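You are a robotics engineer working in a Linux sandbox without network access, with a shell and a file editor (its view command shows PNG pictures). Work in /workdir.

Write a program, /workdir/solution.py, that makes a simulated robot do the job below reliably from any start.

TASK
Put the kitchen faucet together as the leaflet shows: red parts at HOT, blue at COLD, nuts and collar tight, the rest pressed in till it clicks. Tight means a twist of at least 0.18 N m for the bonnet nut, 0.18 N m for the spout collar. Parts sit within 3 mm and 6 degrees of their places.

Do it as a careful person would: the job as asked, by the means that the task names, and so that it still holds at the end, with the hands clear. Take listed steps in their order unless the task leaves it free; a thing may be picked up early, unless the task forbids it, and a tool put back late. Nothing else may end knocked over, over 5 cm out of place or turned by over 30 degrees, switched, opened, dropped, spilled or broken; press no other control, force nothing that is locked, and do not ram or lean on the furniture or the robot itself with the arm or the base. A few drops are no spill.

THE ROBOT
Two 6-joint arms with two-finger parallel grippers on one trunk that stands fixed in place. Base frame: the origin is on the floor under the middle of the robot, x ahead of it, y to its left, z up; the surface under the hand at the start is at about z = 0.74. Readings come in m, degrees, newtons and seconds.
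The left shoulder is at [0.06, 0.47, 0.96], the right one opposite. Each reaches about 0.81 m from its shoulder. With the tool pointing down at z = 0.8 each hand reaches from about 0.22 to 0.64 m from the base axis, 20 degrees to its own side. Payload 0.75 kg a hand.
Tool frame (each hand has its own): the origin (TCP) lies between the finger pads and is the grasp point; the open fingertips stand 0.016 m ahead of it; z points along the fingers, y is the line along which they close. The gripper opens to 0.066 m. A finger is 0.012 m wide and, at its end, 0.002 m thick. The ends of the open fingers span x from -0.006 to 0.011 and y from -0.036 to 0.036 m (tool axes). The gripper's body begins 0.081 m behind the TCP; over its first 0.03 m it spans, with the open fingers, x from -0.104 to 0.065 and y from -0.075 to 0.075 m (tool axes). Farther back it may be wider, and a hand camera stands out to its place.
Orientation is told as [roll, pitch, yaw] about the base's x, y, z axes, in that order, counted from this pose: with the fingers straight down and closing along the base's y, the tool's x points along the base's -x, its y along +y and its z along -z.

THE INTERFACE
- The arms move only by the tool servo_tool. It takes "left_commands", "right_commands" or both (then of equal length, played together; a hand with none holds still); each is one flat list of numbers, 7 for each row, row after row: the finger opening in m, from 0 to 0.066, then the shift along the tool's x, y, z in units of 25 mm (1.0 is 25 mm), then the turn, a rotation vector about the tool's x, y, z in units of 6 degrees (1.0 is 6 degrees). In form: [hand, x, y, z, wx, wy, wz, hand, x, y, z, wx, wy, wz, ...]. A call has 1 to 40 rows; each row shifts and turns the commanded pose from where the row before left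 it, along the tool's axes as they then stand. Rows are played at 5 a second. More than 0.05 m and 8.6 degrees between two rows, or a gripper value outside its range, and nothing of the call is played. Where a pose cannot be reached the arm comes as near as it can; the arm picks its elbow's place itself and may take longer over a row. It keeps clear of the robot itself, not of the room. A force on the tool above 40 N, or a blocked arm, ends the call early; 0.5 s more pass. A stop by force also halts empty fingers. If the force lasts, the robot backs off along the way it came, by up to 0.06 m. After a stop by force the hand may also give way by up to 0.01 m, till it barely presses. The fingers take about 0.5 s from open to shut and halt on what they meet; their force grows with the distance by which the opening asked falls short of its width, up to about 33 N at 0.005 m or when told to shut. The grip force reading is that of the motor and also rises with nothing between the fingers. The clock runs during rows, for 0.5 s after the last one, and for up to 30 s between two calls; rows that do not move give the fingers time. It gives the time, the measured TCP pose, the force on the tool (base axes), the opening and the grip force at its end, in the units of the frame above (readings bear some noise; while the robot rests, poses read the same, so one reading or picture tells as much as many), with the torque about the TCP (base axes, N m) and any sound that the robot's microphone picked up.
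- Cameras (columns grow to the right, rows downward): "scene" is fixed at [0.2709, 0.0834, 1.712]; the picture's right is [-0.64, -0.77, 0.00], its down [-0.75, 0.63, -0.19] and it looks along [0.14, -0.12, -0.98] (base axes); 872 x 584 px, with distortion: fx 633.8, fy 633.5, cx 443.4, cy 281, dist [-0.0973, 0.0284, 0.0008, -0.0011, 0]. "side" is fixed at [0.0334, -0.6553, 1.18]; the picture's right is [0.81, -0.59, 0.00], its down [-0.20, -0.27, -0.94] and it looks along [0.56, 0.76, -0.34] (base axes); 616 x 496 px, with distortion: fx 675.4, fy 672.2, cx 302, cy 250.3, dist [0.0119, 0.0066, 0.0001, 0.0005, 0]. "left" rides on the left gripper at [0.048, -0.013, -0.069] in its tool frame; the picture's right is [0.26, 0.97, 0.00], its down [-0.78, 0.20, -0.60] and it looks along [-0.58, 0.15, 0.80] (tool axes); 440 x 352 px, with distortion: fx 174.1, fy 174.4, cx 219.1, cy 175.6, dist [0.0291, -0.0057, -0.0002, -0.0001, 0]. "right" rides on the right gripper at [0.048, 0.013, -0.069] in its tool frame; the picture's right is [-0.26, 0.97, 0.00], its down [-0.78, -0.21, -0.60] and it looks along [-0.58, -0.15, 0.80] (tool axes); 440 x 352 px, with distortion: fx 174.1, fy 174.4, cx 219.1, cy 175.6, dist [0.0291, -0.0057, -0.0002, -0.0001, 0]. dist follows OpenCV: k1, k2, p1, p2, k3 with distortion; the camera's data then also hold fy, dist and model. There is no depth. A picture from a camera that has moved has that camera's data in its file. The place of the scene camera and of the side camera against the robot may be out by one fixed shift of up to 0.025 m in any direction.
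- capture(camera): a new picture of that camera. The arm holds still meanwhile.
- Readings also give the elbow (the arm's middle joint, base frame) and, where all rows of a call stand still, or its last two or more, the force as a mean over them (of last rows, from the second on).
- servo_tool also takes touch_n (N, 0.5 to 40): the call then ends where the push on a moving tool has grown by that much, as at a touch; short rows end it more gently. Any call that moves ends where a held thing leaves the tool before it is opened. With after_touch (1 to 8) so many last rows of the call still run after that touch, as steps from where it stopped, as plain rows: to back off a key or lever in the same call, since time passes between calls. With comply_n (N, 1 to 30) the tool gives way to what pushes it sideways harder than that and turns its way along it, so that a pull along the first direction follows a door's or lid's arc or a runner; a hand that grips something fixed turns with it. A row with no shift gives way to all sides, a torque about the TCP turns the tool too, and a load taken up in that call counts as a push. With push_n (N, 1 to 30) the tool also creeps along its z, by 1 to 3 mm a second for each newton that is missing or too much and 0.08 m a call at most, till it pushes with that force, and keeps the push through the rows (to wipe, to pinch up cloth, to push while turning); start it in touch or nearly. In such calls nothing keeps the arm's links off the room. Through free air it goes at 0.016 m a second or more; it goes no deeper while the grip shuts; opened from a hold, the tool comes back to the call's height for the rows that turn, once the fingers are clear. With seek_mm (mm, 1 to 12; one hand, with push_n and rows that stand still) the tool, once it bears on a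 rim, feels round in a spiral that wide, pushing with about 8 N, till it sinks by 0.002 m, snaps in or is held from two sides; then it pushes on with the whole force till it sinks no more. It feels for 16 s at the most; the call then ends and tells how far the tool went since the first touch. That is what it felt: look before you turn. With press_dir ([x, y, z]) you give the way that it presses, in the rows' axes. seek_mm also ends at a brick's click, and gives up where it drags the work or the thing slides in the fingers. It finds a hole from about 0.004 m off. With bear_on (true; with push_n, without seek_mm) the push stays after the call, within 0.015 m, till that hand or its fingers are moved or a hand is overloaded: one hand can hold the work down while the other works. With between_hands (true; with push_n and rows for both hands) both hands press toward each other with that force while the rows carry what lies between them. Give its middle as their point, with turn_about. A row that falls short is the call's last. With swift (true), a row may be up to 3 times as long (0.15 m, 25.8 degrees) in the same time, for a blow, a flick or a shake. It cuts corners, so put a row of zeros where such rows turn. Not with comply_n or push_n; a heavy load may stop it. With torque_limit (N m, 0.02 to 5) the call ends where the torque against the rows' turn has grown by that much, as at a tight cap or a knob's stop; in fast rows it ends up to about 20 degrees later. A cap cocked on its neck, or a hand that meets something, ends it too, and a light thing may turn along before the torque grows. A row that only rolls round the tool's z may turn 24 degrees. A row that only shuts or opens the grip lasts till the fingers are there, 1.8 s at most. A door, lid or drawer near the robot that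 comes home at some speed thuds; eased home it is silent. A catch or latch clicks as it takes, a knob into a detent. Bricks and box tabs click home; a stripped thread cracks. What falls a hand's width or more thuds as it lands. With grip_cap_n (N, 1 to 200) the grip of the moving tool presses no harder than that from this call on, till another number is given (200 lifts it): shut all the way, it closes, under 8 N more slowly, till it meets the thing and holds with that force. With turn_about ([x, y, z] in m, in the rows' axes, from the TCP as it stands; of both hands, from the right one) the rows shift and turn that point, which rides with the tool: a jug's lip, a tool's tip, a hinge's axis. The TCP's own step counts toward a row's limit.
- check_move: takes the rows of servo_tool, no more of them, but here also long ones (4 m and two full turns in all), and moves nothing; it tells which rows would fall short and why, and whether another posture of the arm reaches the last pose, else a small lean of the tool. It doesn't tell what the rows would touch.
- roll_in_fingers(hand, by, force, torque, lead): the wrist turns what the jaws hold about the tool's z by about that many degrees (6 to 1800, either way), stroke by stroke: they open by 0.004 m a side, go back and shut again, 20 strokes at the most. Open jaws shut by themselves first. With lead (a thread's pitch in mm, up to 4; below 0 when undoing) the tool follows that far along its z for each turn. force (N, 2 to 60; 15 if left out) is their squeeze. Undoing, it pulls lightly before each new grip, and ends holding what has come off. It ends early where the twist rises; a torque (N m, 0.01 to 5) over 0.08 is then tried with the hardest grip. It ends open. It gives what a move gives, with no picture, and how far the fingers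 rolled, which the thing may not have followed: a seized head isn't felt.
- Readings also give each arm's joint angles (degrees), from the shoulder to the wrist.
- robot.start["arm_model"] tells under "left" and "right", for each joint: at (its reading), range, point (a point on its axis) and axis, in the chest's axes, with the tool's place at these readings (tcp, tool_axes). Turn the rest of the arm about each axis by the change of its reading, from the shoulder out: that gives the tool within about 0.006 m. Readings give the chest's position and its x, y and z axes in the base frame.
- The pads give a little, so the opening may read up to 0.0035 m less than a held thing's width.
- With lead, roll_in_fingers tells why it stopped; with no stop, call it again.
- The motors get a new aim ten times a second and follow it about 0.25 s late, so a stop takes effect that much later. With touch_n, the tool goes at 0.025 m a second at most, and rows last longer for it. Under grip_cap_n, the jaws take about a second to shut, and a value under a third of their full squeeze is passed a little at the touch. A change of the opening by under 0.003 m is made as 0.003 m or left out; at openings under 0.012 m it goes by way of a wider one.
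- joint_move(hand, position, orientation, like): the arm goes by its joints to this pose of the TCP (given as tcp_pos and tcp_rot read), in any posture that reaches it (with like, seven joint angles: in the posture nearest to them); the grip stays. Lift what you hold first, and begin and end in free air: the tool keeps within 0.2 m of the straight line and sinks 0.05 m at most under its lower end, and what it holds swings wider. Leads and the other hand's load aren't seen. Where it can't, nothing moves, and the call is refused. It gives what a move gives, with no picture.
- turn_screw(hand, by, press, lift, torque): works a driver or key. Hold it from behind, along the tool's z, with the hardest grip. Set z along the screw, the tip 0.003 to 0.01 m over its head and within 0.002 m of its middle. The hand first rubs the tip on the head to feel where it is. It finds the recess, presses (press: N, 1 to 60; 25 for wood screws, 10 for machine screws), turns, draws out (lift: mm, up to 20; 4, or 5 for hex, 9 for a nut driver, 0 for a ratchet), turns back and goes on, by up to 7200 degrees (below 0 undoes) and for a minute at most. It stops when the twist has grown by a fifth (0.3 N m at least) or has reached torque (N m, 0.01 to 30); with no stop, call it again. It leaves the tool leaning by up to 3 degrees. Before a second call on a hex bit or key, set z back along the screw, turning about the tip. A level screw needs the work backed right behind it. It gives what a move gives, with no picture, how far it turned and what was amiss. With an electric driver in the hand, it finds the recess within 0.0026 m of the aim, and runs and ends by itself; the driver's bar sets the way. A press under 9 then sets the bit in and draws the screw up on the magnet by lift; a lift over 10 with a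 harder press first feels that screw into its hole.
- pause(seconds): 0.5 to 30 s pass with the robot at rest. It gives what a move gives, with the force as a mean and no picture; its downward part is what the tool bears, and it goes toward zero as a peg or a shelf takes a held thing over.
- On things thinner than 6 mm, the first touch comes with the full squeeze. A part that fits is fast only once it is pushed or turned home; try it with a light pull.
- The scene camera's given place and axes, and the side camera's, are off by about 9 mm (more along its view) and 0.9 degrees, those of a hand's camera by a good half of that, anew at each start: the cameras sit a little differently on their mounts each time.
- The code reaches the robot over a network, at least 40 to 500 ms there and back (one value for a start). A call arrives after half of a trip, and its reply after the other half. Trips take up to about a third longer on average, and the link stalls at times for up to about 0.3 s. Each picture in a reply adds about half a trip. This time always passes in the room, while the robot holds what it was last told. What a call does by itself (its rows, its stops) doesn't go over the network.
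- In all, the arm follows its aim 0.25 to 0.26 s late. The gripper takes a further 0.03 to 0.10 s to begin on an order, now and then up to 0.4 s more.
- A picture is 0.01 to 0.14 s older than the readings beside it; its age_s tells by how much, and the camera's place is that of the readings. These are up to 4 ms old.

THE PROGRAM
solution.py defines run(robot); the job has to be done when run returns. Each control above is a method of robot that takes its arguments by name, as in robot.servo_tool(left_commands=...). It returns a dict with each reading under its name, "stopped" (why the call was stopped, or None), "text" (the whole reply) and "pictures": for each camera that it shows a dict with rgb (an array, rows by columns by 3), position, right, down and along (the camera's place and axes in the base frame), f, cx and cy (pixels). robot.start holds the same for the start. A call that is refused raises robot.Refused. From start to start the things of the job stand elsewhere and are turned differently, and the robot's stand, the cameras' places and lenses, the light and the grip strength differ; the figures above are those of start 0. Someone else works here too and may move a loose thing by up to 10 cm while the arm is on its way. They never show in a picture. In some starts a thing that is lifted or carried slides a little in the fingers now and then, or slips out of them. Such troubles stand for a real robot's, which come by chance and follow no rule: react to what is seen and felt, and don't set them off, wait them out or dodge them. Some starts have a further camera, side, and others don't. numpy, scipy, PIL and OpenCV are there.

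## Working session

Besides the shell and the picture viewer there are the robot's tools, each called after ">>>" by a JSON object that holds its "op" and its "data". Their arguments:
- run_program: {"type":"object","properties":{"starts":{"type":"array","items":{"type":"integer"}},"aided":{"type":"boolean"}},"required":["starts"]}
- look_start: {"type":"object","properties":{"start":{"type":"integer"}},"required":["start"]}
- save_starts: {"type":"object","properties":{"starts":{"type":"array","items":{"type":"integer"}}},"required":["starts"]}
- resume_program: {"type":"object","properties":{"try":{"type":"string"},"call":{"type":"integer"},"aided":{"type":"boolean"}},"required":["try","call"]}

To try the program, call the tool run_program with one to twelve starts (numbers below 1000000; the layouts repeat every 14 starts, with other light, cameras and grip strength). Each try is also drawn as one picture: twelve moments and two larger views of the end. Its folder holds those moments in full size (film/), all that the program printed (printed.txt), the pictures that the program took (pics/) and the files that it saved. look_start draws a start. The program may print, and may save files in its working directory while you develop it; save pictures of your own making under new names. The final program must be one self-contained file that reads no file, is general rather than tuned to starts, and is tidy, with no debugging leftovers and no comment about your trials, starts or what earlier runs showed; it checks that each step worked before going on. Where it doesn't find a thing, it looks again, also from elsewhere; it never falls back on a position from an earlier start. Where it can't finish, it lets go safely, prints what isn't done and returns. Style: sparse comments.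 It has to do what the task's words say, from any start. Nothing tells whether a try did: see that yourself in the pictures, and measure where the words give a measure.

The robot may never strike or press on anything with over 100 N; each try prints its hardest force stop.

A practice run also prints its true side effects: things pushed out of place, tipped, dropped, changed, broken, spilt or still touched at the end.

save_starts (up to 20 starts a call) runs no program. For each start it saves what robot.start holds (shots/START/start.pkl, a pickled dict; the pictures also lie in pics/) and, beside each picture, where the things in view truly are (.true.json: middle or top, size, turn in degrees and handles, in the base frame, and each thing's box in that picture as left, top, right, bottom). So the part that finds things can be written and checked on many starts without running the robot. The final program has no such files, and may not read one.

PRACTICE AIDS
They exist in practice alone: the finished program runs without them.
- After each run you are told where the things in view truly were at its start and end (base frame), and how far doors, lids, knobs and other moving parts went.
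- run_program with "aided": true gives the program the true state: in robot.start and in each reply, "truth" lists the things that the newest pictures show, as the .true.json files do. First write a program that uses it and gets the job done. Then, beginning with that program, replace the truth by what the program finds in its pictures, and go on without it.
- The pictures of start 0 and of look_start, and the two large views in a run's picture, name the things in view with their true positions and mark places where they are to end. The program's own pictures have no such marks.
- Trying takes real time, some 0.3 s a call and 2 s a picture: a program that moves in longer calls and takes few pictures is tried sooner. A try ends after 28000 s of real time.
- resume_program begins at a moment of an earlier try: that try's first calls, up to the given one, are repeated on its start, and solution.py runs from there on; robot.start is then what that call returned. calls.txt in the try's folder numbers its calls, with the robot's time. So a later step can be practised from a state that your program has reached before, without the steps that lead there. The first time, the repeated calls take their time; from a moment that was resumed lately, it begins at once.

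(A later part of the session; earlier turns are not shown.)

```bash
cd /workdir && wc -l src/*.py && cat src/a_geom.py && cat src/d_arm.py
```

```text
   90 src/a_geom.py
  230 src/b_vision.py
  282 src/c_models.py
  317 src/d_arm.py
  230 src/e_room.py
  647 src/f_job.py
 1796 total
import contextlib
import copy
import itertools

import cv2
import numpy as np
from numpy.linalg import inv, norm, solve
from scipy.sparse.csgraph import dijkstra
from scipy.spatial.transform import Rotation

MM, DEG = 1e-3, np.pi / 180
UP = np.array([0., 0., 1.])
DOWNWARD = np.diag([-1., 1., -1.])


# ---------------------------------------------------------------- geometry

def expm(v):
    return cv2.Rodrigues(np.asarray(v, float))[0]


def logm(R):
    return Rotation.from_matrix(R).as_rotvec()


def pose(p=(0, 0, 0), R=np.eye(3)):
    T = np.eye(4)
    T[:3, :3], T[:3, 3] = R, p
    return T


def twist(v):
    return pose(v[:3], expm(v[3:]))


def untwist(T):
    return np.r_[T[:3, 3], logm(T[:3, :3])]


def upright(p, yaw=0.):
    return pose(p, expm(UP * yaw))


def apply(T, P):
    return np.asarray(P) @ T[:3, :3].T + T[:3, 3]


def adjoint(T):
    """Carries a small twist from T's own frame to the outer one."""
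    R = T[:3, :3]
    return np.block([[R, np.cross(T[:3, 3], R.T).T], [np.zeros((3, 3)), R]])


def nearest_rotation(columns):
    u, _, v = np.linalg.svd(np.array(columns, float).T)
    return u @ v


def spread(mm, deg):
    """Covariance of a pose from its standard deviations."""
    return np.diag(np.r_[np.ones(3) * mm * MM, np.ones(3) * deg * DEG] ** 2)


def wrap(a, period=2 * np.pi):
    return (a + period / 2) % period - period / 2


def first(items):
    return items[0]


def heading(a):
    return np.array([np.cos(a), np.sin(a), 0.])


def bearing(d):
    return np.arctan2(d[1], d[0])


def yaw_of(T):
    return np.arctan2(T[1, 0] - T[0, 1], T[0, 0] + T[1, 1])


def tilt_of(T):
    return np.arctan2(norm(T[:2, 2]), T[2, 2])


def hand_pose(p, azimuth, lean=0.):
    """Tool pose with the fingers down, leaning toward the azimuth."""
    return pose(p, expm(UP * azimuth) @ expm([0, -lean, 0]) @ DOWNWARD)


# ---------------------------------------------------------------- one arm

class Trouble(Exception):
    """A step went wrong and may be tried again."""


class Lost(Trouble):
    """A thing isn't where it was taken to be."""


JOINTS = [0, 1, 3, 4, 5, 6]
OPEN, SHUT = .066, .003
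PLATFORM = .15, .82  # front and top of the robot's own stand
PAD, WRIST = np.array([.0034, 0, .011]), np.array([0, 0, -.2])  # the middle of the grip and of the wrist, in the tool's frame
SAG = np.array([0, 1.19, .57, 0, .05, 0]) * DEG
FRICTION = np.array([.25, .7, .38, .12, .08, .29]) * DEG
STIFFNESS = np.array([43, 262, 222, 75, 38, 10.4])
CALIBRATION_PRIOR = 1 / np.r_[.04, .04, .003, [2.5 * DEG] * 6, [6 * MM] * 3, [.5 * DEG] * 3] ** 2
VIEW_NOISE = spread(.35, .12)


def find_faucet(pic, model, cov):
    """The faucet's fit in a picture whose pose is known to within a covariance, or None."""
    cov, slab = adjoint(pic.T) @ cov @ adjoint(pic.T).T, adjoint(pose(SLAB * UP))
    doubt = np.sqrt(np.diag(inv(slab) @ cov @ inv(slab).T)[:3].max())
    fit, vague = Fit([(pic, pic.T)], model, np.eye(4), cov), doubt > 4 * MM
    if vague or fit.quality < .6:
        wide = span(np.clip(2 * doubt, .024, .12), .004)
        moves = lattice(wide, wide, [0], span((12 if vague else 4) * DEG, 2 * DEG))
        far = search([(pic, pic.T)], model, np.eye(4), cov + slab @ spread(6, 1) @ slab.T, moves, 5, 1.5, (9, 6, 4, 3, 2, 1.5, 1.5))
        if far.score > fit.score + (0 if vague else 20 + fit.score / 4):
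            fit = far
    if fit.support > 40 and fit.quality > max(.52 - fit.support / 2000, .4):
        return fit


class Arm:
    """Moves one arm in the faucet's frame, calibrated by what its camera sees."""

    def __init__(self, robot, side):
        self.robot, self.side, self.sign = robot, side, 1 if side == "left" else -1
        start, model = robot.start, robot.start["arm_model"][side]
        chest = pose(start["chest position"], nearest_rotation(start["chest axes"]))
        self.zero = np.radians(model["at"])[JOINTS]
        self.limits = np.radians(model["range"])[JOINTS] + np.array([3, -3]) * DEG
        self.points = apply(chest, np.array(model["point"])[JOINTS])
        axes = np.array(model["axis"])[JOINTS] @ chest[:3, :3].T
        self.axes = axes / norm(axes, axis=1)[:, None]
        self.rest = chest @ pose(model["tcp"], nearest_rotation(model["tool_axes"]))
        self.base, self.errors, self.sightings = pose([-.5, 0, 0]), np.zeros(15), {}
        self.cov, self.fix = np.diag(1 / CALIBRATION_PRIOR), np.eye(4)
        self.sounds, self.failures = [], []
        self.read(start)
        self.mount = inv(self.chain(self.q)[0]) @ Picture(start["pictures"][side]).T
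        self.finger_fit = self.thing = self.held = self.gripped = None
        self.opening, self.sag, self.drift, self.rub = OPEN, SAG.copy(), np.zeros(6), np.zeros(6)
        self.aim, self.load = self.q - SAG, np.zeros(3)

    # Kinematics

    def chain(self, q):
        """Tool pose and Jacobian in the base frame, as the motors reckon them."""
        T, points, axes = np.eye(4), [], []
        for point, axis, turn in zip(self.points, self.axes, q - self.zero):
            points.append(apply(T, point))
            axes.append(T[:3, :3] @ axis)
            R = expm(axis * turn)
            T = T @ pose(point - R @ point, R)
        T, axes = T @ self.rest, np.array(axes)
        return T, np.r_[np.cross(axes, T[:3, 3] - np.array(points)).T, axes.T]

    def forward(self, q):
        """True tool pose and Jacobian in the faucet's frame."""
        T, J = self.chain(q + self.errors[3:9])
        B = self.fix @ pose(self.errors[:3]) @ self.base
        return B @ T, np.kron(np.eye(2), B[:3, :3]) @ J

    @property
    def tool(self):
        return self.forward(self.q)[0]

    @property
    def eye(self):
        return self.mount @ twist(self.errors[9:])

    def azimuth(self, p):
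        return bearing(p - apply(pose(self.errors[:3]) @ self.base, self.points[1]))

    def allows(self, q, spare=0):
        """Tells whether a posture keeps off the joints' ends, the singular postures and the robot's stand."""
        slack = min(*(q - self.limits[:, 0]), *(self.limits[:, 1] - q), q[2] - 17 * DEG, q[4] - 9 * DEG, 84 * DEG - abs(q[3]))
        return slack > spare * 5 * DEG and outside(apply(self.chain(q)[0], GRIPPER_BODY)[:, ::2] - PLATFORM).min() > .039 + spare * .007

    def outline(self, q, body):
        """Where points that ride on the tool lie, and some round the forearm."""
        T, J = self.forward(q)
        inward = J[3:, 3] * np.sign(self.axes[3] @ (self.points[2] - self.points[4]))
        forearm = apply(T, WRIST) + np.arange(0, .24, .025)[:, None] * inward
        return np.concatenate([apply(T, body), *(forearm + .035 * d for d in np.r_[np.eye(3)[:2], -np.eye(3)])])

    def inverse(self, goal, seed=None):
        """Joint angles for a tool pose, or None if it's out of easy reach."""
        q = seed
        if seed is None:
            q = np.array([0, 25, 75, 0, 70, 0]) * DEG
            q[0] = self.azimuth(self.forward(q)[0][:3, 3]) - self.azimuth(goal[:3, 3])
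            turn = self.forward(q)[0][:3, :3].T @ goal[:3, 1]
            q[5] = np.arctan2(turn[0], turn[1])
        for _ in range(25):
            T, J = self.forward(q)
            e = np.r_[goal[:3, 3] - T[:3, 3], logm(goal[:3, :3] @ T[:3, :3].T)]
            if abs(e).max() < 2e-5:
                q = wrap(q)
                return q if self.allows(q) else None
            step = solve(J.T @ J + 1e-6 * np.eye(6), J.T @ e)
            q = q + step / max(1, abs(step).max() / .4)
        return None

    # Motion

    def read(self, reply):
        get = lambda name: np.array(reply[f"{self.side}_{name}"], float)
        q = np.radians(get("joint angles"))[JOINTS]
        T, J = self.chain(q)
        R = Rotation.from_euler("xyz", get("tcp_rot"), degrees=True).as_matrix() @ DOWNWARD
        e, w = np.r_[get("tcp_pos") - T[:3, 3], logm(R @ T[:3, :3].T)], np.repeat([100., 1.], 3)
        self.q = q + solve(J.T * w @ J + np.eye(6), J.T * w @ e)
        self.width, self.squeeze = float(get("width")), float(get("gripper_force"))
        self.force = self.base[:3, :3] @ get("mean force" if f"{self.side}_mean force" in reply else "force")
        self.torque = self.base[:3, :3] @ get("wrist_torque")
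        self.reply = reply
        if reply.get("heard"):
            self.sounds.append(str(reply["heard"]))

    def heft(self, q):
        """Scales sag and friction, which at the shoulder grow with the reach."""
        lever = apply(self.chain(q)[0], [0, 0, -.13]) - self.points[1]
        return np.array([1, norm(lever[:2]) / .5, 1, 1, 1, 1])

    def play(self, aims, opening=None, rest=1, **options):
        """Sends joint aims as rows of the tool's steps."""
        self.opening = self.opening if opening is None else float(np.clip(opening, 0, OPEN))
        rows, before = [], self.chain(self.aim)[0]
        for aim in [*aims, *[aims[-1] if len(aims) else self.aim] * rest]:
            after = self.chain(aim)[0]
            step = untwist(inv(before) @ after)
            n = int(max(norm(step[:3]) / .049, norm(step[3:]) / (8.4 * DEG))) + 1
            for i in range(n):
                shift = expm(-step[3:] * i / n) @ step[:3] / n
                rows.append(([self.opening, *(shift / .025), *(step[3:] / n / (6 * DEG))], aim))
            before = after
        for i in range(0, len(rows), 40):
            reply = self.servo([round(float(x), 6) for row, _ in rows[i:i + 40] for x in row], **options)
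            self.aim = rows[i:i + 40][-1][1]
            if reply["stopped"] or any("out of reach" in key for key in reply):
                self.jump(self.q)
                raise Trouble(reply["stopped"] or f"the {self.side} hand fell short")

    def servo(self, numbers, **options):
        reply = self.robot.servo_tool(**{self.side + "_commands": numbers}, **options)
        self.read(reply)
        return reply

    def seek(self):
        """Has the robot feel round for the hole under what the hand holds."""
        self.servo([self.opening, 0, 0, 0, 0, 0, 0] * 3, push_n=5, seek_mm=4, press_dir=(-self.tool[2, :3]).tolist())
        self.jump(self.q)

    def jump(self, q):
        """Goes straight to joint angles, which also pins down the command."""
        self.drift, self.rub, self.load = np.zeros(6), np.zeros(6), np.zeros(3)
        self.aim = q - self.sag * self.heft(q)
        T = self.chain(self.aim)[0]
        angles = Rotation.from_matrix(T[:3, :3] @ DOWNWARD).as_euler("xyz", degrees=True)
        self.read(self.robot.joint_move(hand=self.side, position=T[:3, 3].tolist(), orientation=angles.tolist(),
                                        like=np.insert(np.degrees(self.aim), 2, 0).tolist()))

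    def follow(self, path, load=None, tip=PAD, **options):
        """Runs through joint angles, leading each joint by its sag and friction.

        In contact, the load is the force that a point of the tool is to end up exerting."""
        aims, last, before = [], self.q, self.load
        self.load = np.zeros(3) + (0 if load is None else load)
        path = list(path) + [path[-1]] * (int(norm(self.load - before) / 4) + 1 - len(path))
        for i, q in enumerate(path):
            self.rub = np.clip(self.rub + (q - last) / (.04 * DEG), -1, 1)
            self.drift = self.drift * np.exp(-abs(q - last) / (3 * DEG))
            lead, heft = np.zeros(6), self.heft(q)
            if load is not None:
                T, J = self.forward(q)
                force = before + (self.load - before) * (i + 1) / len(path)
                lead = (adjoint(pose(-T[:3, :3] @ tip)) @ J)[:3].T @ force / STIFFNESS
                self.rub = np.where(abs(q - last) < .5 * DEG, np.clip(self.rub + lead / (.1 * DEG), -1, 1), self.rub)
            aims.append(q + (FRICTION * self.rub - self.sag) * heft - self.drift + lead)
            last = q
        self.play(aims, **options)
        if load is None:
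            error = np.clip(self.q - self.aim + (FRICTION * self.rub - self.sag) * heft, -DEG, DEG)
            self.sag, self.drift = np.clip(self.sag + .2 * error / heft, SAG - .5 * DEG, SAG + .5 * DEG), .8 * error

    def reach(self, goal):
        q = self.inverse(goal)
        if q is None:
            raise Trouble(f"the {self.side} hand can't reach {goal[:3, 3].round(3)}")
        return q

    def swing(self, start, end, pace):
        """Joint angles from one posture to another, eased at both ends, and how far along each is."""
        way = norm((self.forward(end)[0] - self.forward(start)[0])[:3, 3])
        s = np.linspace(0, 1, int(1.5 * max(way / pace, abs(end - start).max() / (8 * DEG))) + 2)[1:]
        s = s * s * (3 - 2 * s)
        return start + s[:, None] * (end - start), s

    def move(self, goal, pace, **options):
        """Goes to a tool pose in a straight line."""
        here, path = self.tool[:3, 3], []
        for guess, s in zip(*self.swing(self.q, self.reach(goal), pace)):
            q = self.inverse(pose(here + s * (goal[:3, 3] - here), self.forward(guess)[0][:3, :3]), guess)
            path.append(guess if q is None else q)
        self.follow(path, **options)

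    def miss(self, goal, tip=PAD):
        """How far a point of the tool, and the tool's turn, fall short of a pose."""
        T = self.tool
        return np.r_[apply(goal, tip) - apply(T, tip), logm(goal[:3, :3] @ T[:3, :3].T)]

    def settle(self, goal, tip=PAD, within=.7 * MM, tries=4):
        """Creeps up on a pose, mostly with the big joints, which take finer steps."""
        weight = 1 / np.array([.2 * MM, .2 * MM, .6 * MM, .5 * DEG, .5 * DEG, DEG]) ** 2
        for _ in range(tries):
            e = self.miss(goal, tip)
            if norm(e[:2]) < within and abs(e[2]) < 2 * within and norm(e[3:]) < DEG:
                return True
            T, J = self.forward(self.q)
            J = adjoint(pose(-T[:3, :3] @ tip)) @ J
            cost = 1 / (np.array([1, 1, 1, .5, .5, .7]) * DEG) ** 2
            for _ in range(2):
                step = solve(J.T * weight @ J + np.diag(cost), J.T * weight @ e)
                idle = abs(step) < np.array([.04, .07, .05, .3, .3, .4]) * DEG
                cost[idle] = 1e12
            self.follow([self.q + step * ~idle], rest=1)
        return False

    def grip(self, opening, **options):
        self.play([], opening, rest=3, **options)

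    def fold(self):
        """Draws the hand in toward its shoulder, where it can swing freely."""
        azimuth = self.azimuth(self.tool[:3, 3])
        shoulder = apply(self.base, self.points[1]) * [1, 1, 0]
        self.jump(self.inverse(hand_pose(shoulder + .255 * heading(azimuth) + 1.04 * UP, azimuth)))

    # Sight

    def look(self):
        pic = Picture(self.robot.capture(camera=self.side)["pictures"][self.side])
        pic.T, pic.q = self.tool @ self.eye, self.q
        for hull in gripper_hulls(self.width):
            pic.cover(apply(inv(self.eye), hull))
        return pic

    def find_fingers(self):
        """Places the camera against the open fingers."""
        pic = self.look()
        pic.free[:] = 1
        moves = lattice(span(.014, .002), span(.014, .002), span(.018, .002), [0])
        fit = search([(pic, self.mount)], fingers(self.width), np.eye(4), spread(4, .5), moves, 4, 1.5, (6, 4, 3, 2, 1.5, 1.5))
        if fit.quality < .7:
            return False
        eye = inv(fit.T) @ self.mount
        self.finger_fit = eye, inv(inv(adjoint(eye).T @ fit.info @ adjoint(eye) + np.eye(6)) + spread(.2, .15))
        self.calibrate()
        return True

    def camera_jacobian(self, q):
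        T, J = self.forward(q)
        back = adjoint(inv(self.eye)) @ np.kron(np.eye(2), T[:3, :3].T)
        return T @ self.eye, np.c_[back[:, :3], back @ J, np.eye(6)]

    def calibrate(self):
        """Solves for the base's shift, the joints' offsets and the camera's mounting."""
        self.fix = np.eye(4)
        for _ in range(3):
            terms = []
            for q, (seen, weight) in self.sightings.items():
                camera, J = self.camera_jacobian(np.array(q))
                terms.append((untwist(inv(seen) @ camera), J, weight))
            if self.finger_fit:
                terms.append((untwist(inv(self.finger_fit[0]) @ self.eye), np.eye(15)[9:], self.finger_fit[1]))
            step = np.zeros(15)
            for robust in (0, .1, .1, .1):
                A, b = np.diag(CALIBRATION_PRIOR), CALIBRATION_PRIOR * self.errors
                for e, J, W in terms:
                    left = e + J @ step
                    JW = J.T @ W / (1 + robust * left @ W @ left)
                    A, b = A + JW @ J, b + JW @ e
                step = -solve(A, b)
            self.errors, self.cov = self.errors + step, inv(A)
            if abs(step).max() < 5e-4:
                break

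    def register(self, pic, model=faucet_body):
        """Refines the calibration, and the picture's pose, by the faucet in it."""
        pic.T, J = self.camera_jacobian(pic.q)
        fit = find_faucet(pic, model, 2 * J @ self.cov @ J.T + 8 * VIEW_NOISE)
        if not fit:
            return False
        seen = inv(fit.T) @ pic.T
        weight = inv(inv(adjoint(seen).T @ fit.info @ adjoint(seen) + np.eye(6)) + VIEW_NOISE)
        self.sightings[tuple(pic.q)] = seen, weight
        self.calibrate()
        camera = self.camera_jacobian(pic.q)[0]
        pic.T = camera @ twist(VIEW_NOISE @ weight @ untwist(inv(camera) @ seen))
        self.fix = pic.T @ inv(camera)
        return True
```

```bash
cd /workdir && cat src/e_room.py
```

```text
# ---------------------------------------------------------------- the work area

LOOSE, HELD, SEATED, FITTED, LOST = range(5)
VICINITY = np.array([[-.03], [.03]])


class Thing:
    def __init__(self, shape, T, stance=None):
        self.shape, self.state, self.home, self.doubtful = shape, LOOSE, False, False
        self.lay(T, stance or shape)

    def lay(self, T, stance):
        self.T, self.stance = T @ stance.rest, stance if stance.tilt else self.shape

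    @property
    def p(self):
        return self.T[:3, 3]

    @property
    def yaw(self):
        return yaw_of(self.T)

    def on(self, port):
        return norm((self.p - port)[:2]) < .008 and self.p[2] > SLAB

    def lost(self):
        """The thing still counts as being in the way till stock is taken anew."""
        self.state = LOST
        return Lost(f"the {self.shape.name} isn't in its place")


class Room:
    """What stands where, in the faucet's frame."""

    def __init__(self):
        self.things = []

    def faucet(self, eye):
        """The edges of the faucet as far as it's built."""
        fitted = [(t.shape, t.T, apply(inv(t.T), eye)) for t in self.things if t.state == FITTED and t.shape is not SPOUT]
        edges = joined([faucet_body(eye)] + [placed(T, shape(near)) for shape, T, near in fitted])
        seen = np.ones(len(edges[0]), bool)
        for shape, T, near in fitted:
            seen &= ~shape.hides(apply(inv(T), edges[0]), near)
        return [e[seen] for e in edges]

    def top(self, port):
        """The height of what's built on a port."""
        return max([PORT_TOP] + [t.p[2] + t.shape.height for t in self.things if t.state == FITTED and t.on(port)])

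    def gaps(self, P, skip=None):
        """The distance of each point from the furniture, the faucet and the things, but for the table."""
        leaflet = np.c_[.11 + .4 * (P[:, 2] - TABLE) - P[:, 0], abs(P[:, 1] - .07) - .26, P[:, 2] - 1.02]
        gaps = [outside(leaflet), outside(SHELF - P[:, :2]), box_distance(P, *SLAB_BOX),
                box_distance(P, (-.031, -.135, 0), (.031, .135, DECK))]
        gaps = np.min(gaps + [cylinder_distance(P - centre, outer, 0, PORT_TOP) for centre, outer, _ in PORTS], 0)
        for thing in self.things:
            near = abs(P - thing.p).max(1) < (.3 if thing.shape.period > np.pi else .11)
            if thing is not skip and thing.state != HELD and near.any():
                gaps[near] = np.minimum(gaps[near], thing.shape.distance(apply(inv(thing.T), P[near])))
        return gaps

    def strain(self, arm, poses, body, skip=None, bound=np.inf):
        """How awkward and how cramped the worst of some poses of a hand is. From the bound on it counts as endless."""
        worst, q = 0., None
        for T in poses:
            q = arm.inverse(T, q) if T[2, 2] < -.4 else None
            if q is None or not arm.allows(q, 1):
                return np.inf
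            bends = max(0, 66 * DEG - q[2]), q[3], q[5], np.pi - tilt_of(T)
            strain = norm(np.degrees(bends) / [15, 60, 100, 40]) ** 2
            strain += 4 * sum(norm(untwist(inv(T) @ bad) / np.repeat([.04, 12 * DEG], 3)) < 1 for bad in arm.failures)
            if strain < bound:
                P = arm.outline(q, body)
                behind = np.minimum(norm(P - T[:3, 3], axis=1), .15)
                gap = (np.minimum(self.gaps(P + 4 * MM * UP, skip), P[:, 2] + 5 * MM - TABLE) - .03 * behind).min()
                strain += (max(0, .012 - gap) / .004) ** 2 if gap > -.002 else np.inf
            if strain >= bound:
                return np.inf
            worst = max(worst, strain)
        return worst

    def easiest(self, arm, thing, options):
        """The least strain, and its choice, among pairs of a choice and the poses that a hand takes for it round a thing."""
        facing = lambda T: np.cos(bearing(T[:3, 2] - .4 * T[:3, 0]) - arm.azimuth(T[:3, 3]))
        best, body = (np.inf, None), gripper_points(RECIPES[thing.shape].opening)
        for choice, poses in sorted((o for o in options if facing(o[1][0]) > -.25), key=lambda o: -facing(o[1][0])):
            best = min(best, (self.strain(arm, poses, body, thing, best[0]), choice), key=first)
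        return best

    def clearings(self, thing, side):
        """Free places on the table between the arms, some way apart, the best first. Side is a y to tend to."""
        spots = grid((-.22, -.14, TABLE), (-.1, .14, TABLE), .015)[::2]
        free = np.min([self.gaps(spots + z * UP, thing) for z in (.01, .03)], 0)
        merit = np.minimum(free, .06) - norm(spots[:, :2] - [-.17, side / 2], axis=1) / 8
        return [T[:3, 3] for T in peaks(np.array([pose(p) for p in spots]), merit, 6, .04)]

    def haunts(self, shape, pics, count):
        """Fits of a shape, each with its stance, and the quality that they need: batch by batch, the likeliest places first."""
        board, hole = HOLES.get(shape, (None, (0, 0, 0)))
        hole = np.array(hole) * MM
        yield [(fit_upright(pics, shape, upright([*apply(t.T, hole)[:2], TABLE + hole[2]], t.yaw)), shape)
               for t in self.things if t.shape is board], .33
        if shape in ZONES:
            yield sweep(pics, shape, ZONES[shape], TABLE, count), .38
        fits = sweep(pics, shape, ZONES[SPOUT_BOARD] if shape is SPOUT else BENCH, TABLE + hole[2], count)
        yield fits + [fit for stance in STANCES.get(shape, []) for fit in sweep(pics, stance, BENCH, TABLE, count)], .38

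    def take_stock(self, pics):
        """Finds the things on the table anew in pictures, and tells whether all are there."""
        self.things = [t for t in self.things if t.state == HELD or t.state != LOST and t.p[2] > SLAB]
        for shape, count in STOCK:
            missing = lambda: sum(t.shape is shape for t in self.things) < count
            batches = self.haunts(shape, pics, count + 4)
            while missing() and (batch := next(batches, None)):
                for fit, stance in sorted(batch[0], key=lambda f: -f[0].quality * f[0].support / (f[0].support + 20)):
                    if missing() and fit.quality > batch[1] and not self.taken(shape, fit.T):
                        self.things.append(Thing(shape, fit.T, stance))
        return len(self.things) == sum(count for _, count in STOCK)

    def taken(self, shape, T, skip=None):
        """Tells whether another part stands in that place, or a board or the slab lies over it."""
        others, P = [t for t in self.things if t is not skip and t.state != HELD], T[None, :3, 3] + 5 * MM * UP
        roofs = [t.shape.distance(apply(inv(t.T), P)) for t in others if isinstance(t.shape, Board)] + [box_distance(P, *SLAB_BOX)]
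        near = any(norm((t.p - P[0])[:2]) < .02 for t in others if isinstance(t.shape, Part))
        return isinstance(shape, Part) and (near or T[2, 3] < TABLE + MM and np.min(roofs) < 0)


def fit_upright(pics, stance, T):
    """Fits a thing that rests on something level."""
    views = [(pic, pic.T) for pic in pics if norm(pic.T[:3, 3] - T[:3, 3]) < .45]
    play = 1 if stance is SPOUT or stance.tilt else .3
    return Fit(views, stance, T, spread([3, 3, 1 if stance.tilt else .3], [play, play, 8 if stance.period else .01]))


def sweep(pics, stance, area, z, count):
    """The likeliest fits of a stance in an area, each paired with it. Boards and the spout come in roughly square."""
    step = 6 * DEG if stance.period > np.pi and not stance.tilt else 15 * DEG
    yaws = span(36 * DEG, step) if step < 15 * DEG else np.arange(0, stance.period or step, step)
    return [(fit_upright(pics, stance, T), stance) for T in scan(pics, stance, *area, z, yaws, count)]


def likeliest(pics, stances, place):
    """The best fit near a place on the table, and its stance. Each picture may be a little off on its own."""
    merit = lambda fit, stance: sum(Fit([(pic, pic.T)], stance, fit.T, spread(1, .5), (2, 1.5, 1.5)).score for pic in pics)
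    fits = [fit for stance in stances for fit in sweep(pics, stance, place + VICINITY, TABLE, 5)]
    return max(fits, key=lambda fit: merit(*fit))


class Roadmap:
    """Finds a way between two postures of an arm that keeps clear of everything."""

    LEVERS = np.array([.6, .55, .45, .22, .22, .12])

    def __init__(self, room, arm, end, opening, other):
        self.room, self.arm, self.other, self.nodes = room, arm, inv(other.tool), [arm.q, end]
        self.body = gripper_points(opening)
        if arm.thing:
            self.body = np.r_[self.body, apply(arm.held, arm.thing.shape.points)]
        self.ends = [(P, self.gaps(P)) for P in (arm.outline(q, self.body) for q in self.nodes)]
        self.edges = {}

    def gaps(self, P):
        hand = box_distance(apply(self.other, P), GRIPPER_BODY.min(0), [*GRIPPER_BODY.max(0)[:2], .016])
        return np.minimum(np.minimum(self.room.gaps(P), hand), P[:, 2] - TABLE)

    def toll(self, postures):
        """The price of being near things in each posture. What is near at an end needs only draw away."""
        P = np.array([self.arm.outline(q, self.body) for q in postures])
        gaps = self.gaps(P.reshape(-1, 3)).reshape(P.shape[:2])
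        enough = np.minimum(*(gap - MM + .2 * norm(P - Q, axis=2) for Q, gap in self.ends))
        lack = lambda margin: np.maximum(np.minimum(enough, margin) - gaps, 0).max(1)
        return np.where(lack(.006) > 0, np.inf, (lack(.03) / .008) ** 2)

    def price(self, a, b):
        length = norm((b - a) * self.LEVERS)
        for n in (3, int(length / .012) + 1):
            postures = a + (np.arange(n)[:, None] + .5) / n * (b - a)
            tolls = self.toll(postures)
            if tolls.max() == np.inf or not all(map(self.arm.allows, postures[n // 6::n // 3 + 1])):
                return np.inf
        return .03 + length * (1 + tolls.mean()) + .05 * tolls.max()

    def grow(self, count, random):
        """Adds postures round and between the ends, mostly over and in front of them."""
        a, b = (self.arm.forward(q)[0][:3, 3] for q in self.nodes[:2])
        for _ in range(count):
            shares = np.clip(random.uniform(-.7, 1.7) + random.normal(0, 1, 3) * random.integers(2), 0, 1)
            q, far = self.nodes[0] + shares.mean() * (self.nodes[1] - self.nodes[0]), random.uniform(.02, .15)
            shift = random.normal([-.4, .2 * self.arm.sign, .5], .6) * far
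            turn = random.normal(0, 1, 3) * [1.2, 1.2, 3] * far * random.integers(2)
            q = self.arm.inverse(pose(a + shares * (b - a) + shift, expm(turn) @ self.arm.forward(q)[0][:3, :3]), q)
            if q is not None and self.arm.allows(q, .5) and self.toll([q])[0] < 6:
                self.nodes.append(q)

    def cheapest(self, among, caution, patience):
        """The cheapest chain among some nodes. An edge is only priced once a promising chain uses it."""
        nodes, best = np.array(self.nodes)[among], (np.inf, [])
        lengths, tolls = norm((nodes[:, None] - nodes) * self.LEVERS, axis=2), self.toll(nodes)
        prices = .03 + lengths * (1 + caution * lengths + (tolls[:, None] + tolls) / 2)
        for _ in range(patience):
            totals, before = dijkstra(prices, indices=0, return_predecessors=True)
            if totals[1] >= best[0]:
                break
            chain = [1]
            while chain[0]:
                chain.insert(0, before[chain[0]])
            for i, j in zip(chain, chain[1:]):
                if (among[i], among[j]) not in self.edges:
                    self.edges[among[i], among[j]] = self.price(nodes[i], nodes[j])
                prices[i, j] = self.edges[among[i], among[j]]
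                if prices[i, j] == np.inf:
                    break
            best = min(best, (prices[chain[:-1], chain[1:]].sum(), [among[i] for i in chain]))
        return best

    def find(self):
        """Joint angles along the way, closer together where it's tight."""
        random, length = np.random.default_rng(len(self.arm.sightings)), norm((self.nodes[1] - self.nodes[0]) * self.LEVERS)
        best = self.cheapest([0, 1], 0, 1)
        for count, fair in ((80, 1.3), (120, 2.5), (250, np.inf)):
            if best[0] >= fair * (length + .05):
                self.grow(count, random)
                chain = self.cheapest(list(range(len(self.nodes))), 6, count)[1]
                best = min(best, self.cheapest([0, 1, *chain[1:-1]], 0, 30))
        legs = [(self.nodes[i], self.nodes[j]) for i, j in zip(best[1], best[1][1:])]
        paces = [.035 / np.sqrt(1 + min(self.toll(np.linspace(a, b, 7)).max(), 8)) for a, b in legs]
        return [q for (a, b), pace in zip(legs, paces) for q in self.arm.swing(a, b, pace)[0]]
```

```bash
cd /workdir && sed -n 1,330p src/f_job.py
```

```text
# ---------------------------------------------------------------- the job

class Recipe:
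    """How a part is taken and fitted, in mm: the grip's height over its foot, the fingers' opening and the widths that they
    may close to; the foot's height over the port where it hovers, at the rims it has to pass, at rest and at home.
    The force, in N, is the hardest that it's pressed with."""

    def __init__(self, grip, opening, widths, hover, rims, rest, home, finish, force, leans=(0, 10, 20, 28, 35, 42)):
        self.grip, self.opening, self.hover, self.rest, self.home = np.array([grip, opening, hover, rest, home]) * MM
        self.widths, self.rims = np.array(widths) * MM, np.array(rims) * MM
        self.finish, self.force, self.leans = finish, force, np.array(leans) * DEG

    def holds(self, width):
        return self.widths[0] < width < self.widths[1]

    def grasp(self, azimuth, lean, rest=np.eye(4)):
        """The tool's pose in the frame of a part that rests so."""
        x, y, z = apply(rest, self.grip * UP)
        return inv(rest) @ hand_pose([x, y, max(z, .009)], azimuth, lean) @ pose(-PAD)

    def seat(self, port):
        return port + (PORT_TOP + self.home) * UP


RECIPES = {
    BUSHING: Recipe(27, 42, (22.5, 28), 3, [0], -17, -20, "push", 28),
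    **dict.fromkeys((RED_CARTRIDGE, BLUE_CARTRIDGE), Recipe(36, 38, (12, 17.5), 3, [0], -24, -25, "push", 20)),
    COLLAR: Recipe(16, 56, (35, 42), 12, [9, 0], -5.5, -10.3, "screw", 4),
    NUT: Recipe(11, 54, (32, 38.5), 6, [0], -5, -10, "screw", 4),
    SPOUT: Recipe(85, 45, (14.5, 19), 20, [15], -23, -26, "click", 40, (45, 50, 55)),
    HANDLE: Recipe(25, 42, (19, 34), 34, [31], 17, 14.7, "click", 40),
    **dict.fromkeys((RED_BUTTON, BLUE_BUTTON), Recipe(13.3, 34, (14, 19), 50, [], 46, 42.3, "click", 28))}
STEPS = [(BUSHING, MIDDLE), (RED_CARTRIDGE, HOT), (BLUE_CARTRIDGE, COLD), (COLLAR, MIDDLE), (NUT, HOT), (NUT, COLD),
         (SPOUT, MIDDLE), (HANDLE, HOT), (HANDLE, COLD), (RED_BUTTON, HOT), (BLUE_BUTTON, COLD)]
# The left hand's x, y, z, azimuth and lean; the right hand's are their mirror images.
VIEWS = [(-.13, .11, 1.04, -15, 5), (-.06, .2, 1.03, -90, 0), (-.08, .14, 1.03, 50, 0), (-.21, .17, .94, -10, 0),
         (-.19, .05, .92, -80, 0), (-.17, .04, .93, 30, 0), (-.06, .07, .93, -40, 10), (0, .03, .92, -50, 30)]
PARK, WATCH = (-.25, .3, 1.02, 0, 0), (-.21, .08, 1.08, -20, 15)
ROUND_ABOUT = np.arange(-180, 180, 15) * DEG
ROLLED_OVER = np.array([-25, -30, -35, -40]) * DEG  # leans that reach under the spout
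TIGHT, PITCH = .3, .005 / (1050 * DEG)


def station(arm, x, y, z, azimuth, lean):
    return hand_pose([x, arm.sign * y, z], arm.sign * azimuth * DEG, lean * DEG)


def raised(T, by):
    return pose(by * UP) @ T


def backed(T, by):
    return T @ pose(-by * UP)


def approach(shape, T):
    """The tool's pose before a grasp, with the fingertips over the part."""
    return backed(T, min(shape.height - RECIPES[shape].grip + .026, .05) / -T[2, 2])


def refit(arm, views, model):
    """Fits the held part anew. Only clear evidence counts for its having swivelled or sunk between the pads."""
    shape, grip = arm.thing.shape, RECIPES[arm.thing.shape].grip
    pads, long = inv(arm.gripped) @ pose(PAD, expm([np.pi / 2, 0, 0])), shape.height > .016
    spin = spread(.01, [.01, .01, .01 if len(views) > 1 else 2])
    cov = lambda deg: adjoint(pads) @ spread([1.5, 1.5, .3], [.6, .6, deg]) @ adjoint(pads).T + spin
    swivels = pads @ lattice(*[span(.006, .002)] * 2, [0], span(20 * DEG * long, 4 * DEG)) @ inv(pads)
    drops = lattice([0], [0], [0] if shape is SPOUT else np.arange(0, grip - shape.height, -.004), [0])
    fit = Fit(views, model, arm.gripped, cov(.7))
    slid = search(views, model, arm.gripped, cov(3 if long else 1), (swivels[:, None] @ drops).reshape(-1, 4, 4), 5)
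    sideways = norm(apply(inv(slid.T) @ arm.gripped, grip * UP)[:2])
    if slid.score > (1.2 + .12 * sideways / MM) * fit.score + 2:
        fit, arm.gripped = slid, slid.T
    arm.held = fit.T
    return fit


class Descent:
    """A held part that goes straight down toward a pose, with heights counted from there."""

    def __init__(self, arm, T):
        self.arm, self.T = arm, T

    def at(self, z):
        return raised(self.T, z) @ inv(self.arm.held)

    @property
    def foot(self):
        return self.arm.held[:3, 3]

    @property
    def level(self):
        return apply(self.arm.tool, self.foot)[2] - self.T[2, 3]

    def push(self, z, force=0):
        self.arm.move(self.at(z), .004, load=-force * UP, tip=self.foot)

    def enter(self, rim, rest):
        """Takes the foot past a rim, feeling for the hole if it catches."""
        caught = lambda: self.level > max(rim - .0035, (rim + rest) / 2)
        self.push(max(rim - .005, rest))
        if caught():
            self.push(self.level, 3)
        if caught():
            self.arm.seek()
        return not caught()

    def nestle(self):
        """Feels for a shallow hole, and goes on from the pose in which the part found it."""
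        self.arm.seek()
        self.T = raised(self.arm.tool @ self.arm.held, -self.level)

    def press(self, recipe, most):
        """Presses the part on, harder and harder, and tells whether it got to where it should."""
        depth = self.level
        with contextlib.suppress(Trouble):
            for force in range(4, most + 1, 4):
                if self.arm.sounds or recipe.finish == "push" and force > 18 and depth < recipe.home + MM:
                    break
                self.push(min(self.level, recipe.rest), force)
                depth = self.level
            self.push(depth)
        if recipe.finish == "click":
            return bool(self.arm.sounds)
        return depth < (recipe.rest if recipe.finish == "screw" else recipe.home) + .003


class Job:
    def __init__(self, robot):
        self.robot, self.arms, self.room = robot, [Arm(robot, side) for side in ("left", "right")], Room()
        self.arm, self.done, self.surveys, self.faults = None, 0, 0, (Trouble, robot.Refused)

    def begin(self):
        for arm in self.arms:
            arm.fold()
            arm.jump(arm.inverse(station(arm, *PARK)))
        self.persist("finding the faucet", self.survey)

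    def persist(self, name, action, *args):
        """Tries an action anew after each trouble, looking round first if a thing has gone astray."""
        astray = False
        for _ in range(8):
            try:
                if astray or any(t.state == LOST for t in self.room.things):
                    self.survey()
                    astray = False
                return action(*args)
            except self.faults as trouble:
                print(f"{name}: {trouble}")
                astray |= isinstance(trouble, Lost)
                for arm in self.arms:
                    with contextlib.suppress(*self.faults):
                        self.back_out(arm)
        raise Trouble(f"{name}: given up")

    def build(self, shape, port):
        thing = next((t for t in self.room.things if t.shape is shape and t.state == SEATED and t.on(port)), None)
        if not thing:
            for arm in self.arms:
                if arm.thing and arm.thing.shape is not shape:
                    self.put_aside(arm)
            self.arm = next((arm for arm in self.arms if arm.thing), None) or self.fetch(shape, port)
            thing = self.release(self.arm, port, self.insert(self.arm, port))
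        self.finish(thing, port)

    def back_out(self, arm):
        """Gives up a part that has left the fingers, and takes the hand out of a tight spot."""
        if arm.thing and arm.width < SHUT:
            thing, port = arm.thing, STEPS[self.done][1]
            thing.T = arm.tool @ arm.held
            if thing.on(port) and thing.p[2] < PORT_TOP + RECIPES[thing.shape].hover:
                self.release(arm, port)
            else:
                thing.state, arm.thing = LOST, None
        if arm.thing or self.room.gaps(apply(arm.tool, gripper_points(arm.width))).min() < .01:
            arm.failures.append(arm.tool)
            if not arm.thing:
                arm.grip(max(arm.opening, arm.width + .012))
            self.withdraw(arm)

    def withdraw(self, arm, by=.035):
        """Lifts a hand, or draws it back along its fingers if it's empty."""
        here = arm.tool
        inward = pose(-by / 4 * heading(arm.azimuth(here[:3, 3])))
        goals = [raised(here, by) if arm.thing else backed(here, by), inward @ raised(here, by), raised(here, by / 2)]
        for goal in [goal for goal in goals if arm.inverse(goal) is not None][:1]:
            arm.move(goal, .008, load=0)

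    def other(self, arm):
        return self.arms[arm is self.arms[0]]

    def go(self, arm, goal, opening=None):
        path = Roadmap(self.room, arm, arm.reach(goal), max(arm.width, opening or 0), self.other(arm)).find()
        if not path:
            arm.failures.append(goal)
            raise Trouble(f"no free way for the {arm.side} hand to {goal[:3, 3].round(3)}")
        arm.follow(path, opening=opening)

    def park(self, arm):
        if norm(arm.miss(station(arm, *PARK))[:3]) > .04:
            self.go(arm, station(arm, *PARK))

    def travel(self, arm, goal, opening=None):
        self.park(self.other(arm))
        self.go(arm, goal, opening)

    # Looking

    def look(self, arm):
        pic = arm.look()
        arm.register(pic, self.room.faucet)
        return pic

    def overhead(self):
        """The scene camera's picture, placed by the faucet in it, or None."""
        pic = Picture(self.robot.capture(camera="scene")["pictures"]["scene"])
        pic.T = pose(np.mean([arm.errors[:3] for arm in self.arms], 0)) @ self.arms[0].base @ pic.T
        fit = find_faucet(pic, self.room.faucet, spread(20, 1.2))
        if fit:
            pic.T = inv(fit.T) @ pic.T
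            return pic

    def tour(self, arm, change):
        """Calibrates an arm on the faucet in a round of views, and returns their pictures."""
        pics = []
        for goal in [station(arm, *(view + change)) for view in VIEWS]:
            if (arm.sightings or goal[2, 3] > 1) and self.room.strain(arm, [goal], gripper_points(OPEN + .02)) < 5:
                self.travel(arm, goal, None if arm.thing else OPEN)
                if not arm.finger_fit:
                    arm.find_fingers()
                pics.append(self.look(arm))
        if len(arm.sightings) < 3 or not arm.finger_fit:
            raise Trouble(f"the {arm.side} camera hasn't made out the faucet and its own fingers")
        for pic in reversed(pics):
            arm.register(pic, self.room.faucet)
        arm.calibrate()
        for pic in pics:
            pic.T = arm.camera_jacobian(pic.q)[0]
        return pics

    def survey(self):
        """Finds the loose things, each time from slightly different views, and from some more if one is missing."""
        pics = []
        for _ in range(2):
            turn, self.surveys = 2.4 * self.surveys, self.surveys + 1
            for arm in self.arms:
                pics += self.tour(arm, np.r_[.02 * heading(turn), 15 * np.sin(turn), 0] * (turn > 0))
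            if self.room.take_stock(pics):
                break
        for thing in self.room.things:
            thing.doubtful = thing.stance.tilt or self.surveys > 1 and thing.shape in STANCES and thing.p[2] < TABLE + 2 * MM

    def examine(self, thing):
        """Tells by close views from several sides how a thing lies that may have toppled."""
        pics, T = [], thing.T @ inv(thing.stance.rest)
        for lean, arm, turn in itertools.product((15, 35), sorted(self.arms, key=lambda a: -a.sign * thing.p[1]), (-70, 0, 70)):
            goal = backed(hand_pose(T[:3, 3], arm.azimuth(thing.p) + turn * DEG, lean * DEG), .085)
            if len(pics) < 3 and self.room.strain(arm, [goal], gripper_points(OPEN + .02)) < 8:
                self.travel(arm, goal, OPEN)
                pics.append(self.look(arm))
        if pics:
            fit, stance = likeliest(pics, STANCES[thing.shape], T[:2, 3])
            if fit.quality < .3:
                raise thing.lost()
            thing.lay(fit.T, stance)
        thing.doubtful = False

    def locate(self, arm, thing, wide=False):
        """Looks at a loose thing from close by. Tells how far it is from where it was thought to be."""
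        pic, before, T = self.look(arm), thing.p, thing.T @ inv(thing.stance.rest)
        fits = [fit_upright([pic], thing.stance, T)]
        if wide and thing.shape is not SPOUT:
            fits += [fit for fit, _ in sweep([pic], thing.stance, T[:2, 3] + VICINITY, T[2, 3], 3)]
        fit = max(fits, key=lambda f: f.score * (1.4 if f is fits[0] else not self.room.taken(thing.shape, f.T, thing)))
        if fit.quality < .3:
            raise thing.lost()
        thing.lay(fit.T, thing.stance)
        return norm(thing.p - before)

    def inspect(self, arm, watcher=None):
        """Measures how the part sits in the fingers, and where the faucet is. The spout's turn takes views from afar."""
        shape, pic = arm.thing.shape, arm.look()
        if arm.width < SHUT:
            raise Trouble("it has left the fingers")
        behind = copy.deepcopy(pic)
        for hull in shape.hulls():
            behind.cover(apply(inv(arm.eye) @ arm.held, hull), 5)
        arm.register(behind, self.room.faucet)
        bare = shape is SPOUT and not (watcher and (arm.tool @ arm.held)[2, 3] < PORT_TOP)
        views, model = [(pic, arm.eye)], BARE_SPOUT if bare else STANCES[shape][0] if arm.thing.stance.tilt else shape
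        if watcher:
            views += [(far, inv(arm.tool) @ far.T) for far in (self.look(watcher), self.overhead()) if far]
            moves = lattice([0], span(.004, .002), [0], span(12 * DEG, 1.5 * DEG))
            turned = search(views[1:], model, arm.held, spread([2, 2, 1], [1.5, 1.5, 4]), moves, 4)
            arm.gripped = arm.gripped @ upright(0, yaw_of(inv(arm.gripped) @ turned.T))
        fit = refit(arm, views, model)
        if bare:
            slip = pose(SPOUT.slip(pic, inv(arm.eye) @ arm.held) * UP)
            arm.held, arm.gripped = arm.held @ slip, arm.gripped @ slip
        return fit

    def check(self, arm, thing, port):
        """Tells how far over its home a part is seen to sit on a port, or None if it isn't there."""
        pic, recipe = self.look(arm), RECIPES[thing.shape]
        home = upright(recipe.seat(port), thing.yaw)
        rises = lattice([0], [0], np.arange(-.002, recipe.hover - recipe.home, .001), [0])
        fit = search([(pic, pic.T)], thing.shape, home, spread([.4, .4, 3], [.5, .5, 4 if thing.shape.period else .01]), rises)
        if fit.quality > .33:
            thing.T = fit.T
            return fit.T[2, 3] - home[2, 3]

    # Planning

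    def berth(self, arm, thing, grasp, foot, stance=None):
        """The strain and the yaw of the easiest way to set a part on a port or, in some stance, on the table.

        A lying part is left across the arm's reach, where a roll of the wrist can right it."""
        yaws = np.arange(0, 2 * np.pi, thing.shape.period) if thing.shape.period and not stance else ROUND_ABOUT
        if stance and stance.tilt:
            yaws = yaws[abs(np.cos(yaws - arm.azimuth(foot))) < .5]
        ends = [(yaw, upright(foot, yaw) @ (stance or thing.shape).rest @ grasp) for yaw in yaws]
        return self.room.easiest(arm, thing, [(yaw, [T, raised(T, .05), backed(T, .03)]) for yaw, T in ends])

    def grasp(self, arm, thing, lean):
        """The strain and the pose of the easiest grasp at a lean."""
        shape, recipe = thing.shape, RECIPES[thing.shape]
        if shape.period:
            grasps = [recipe.grasp(azimuth * DEG, lean) for azimuth in ((75, 90) if shape is SPOUT else (45, 135, 225, 315))]
```

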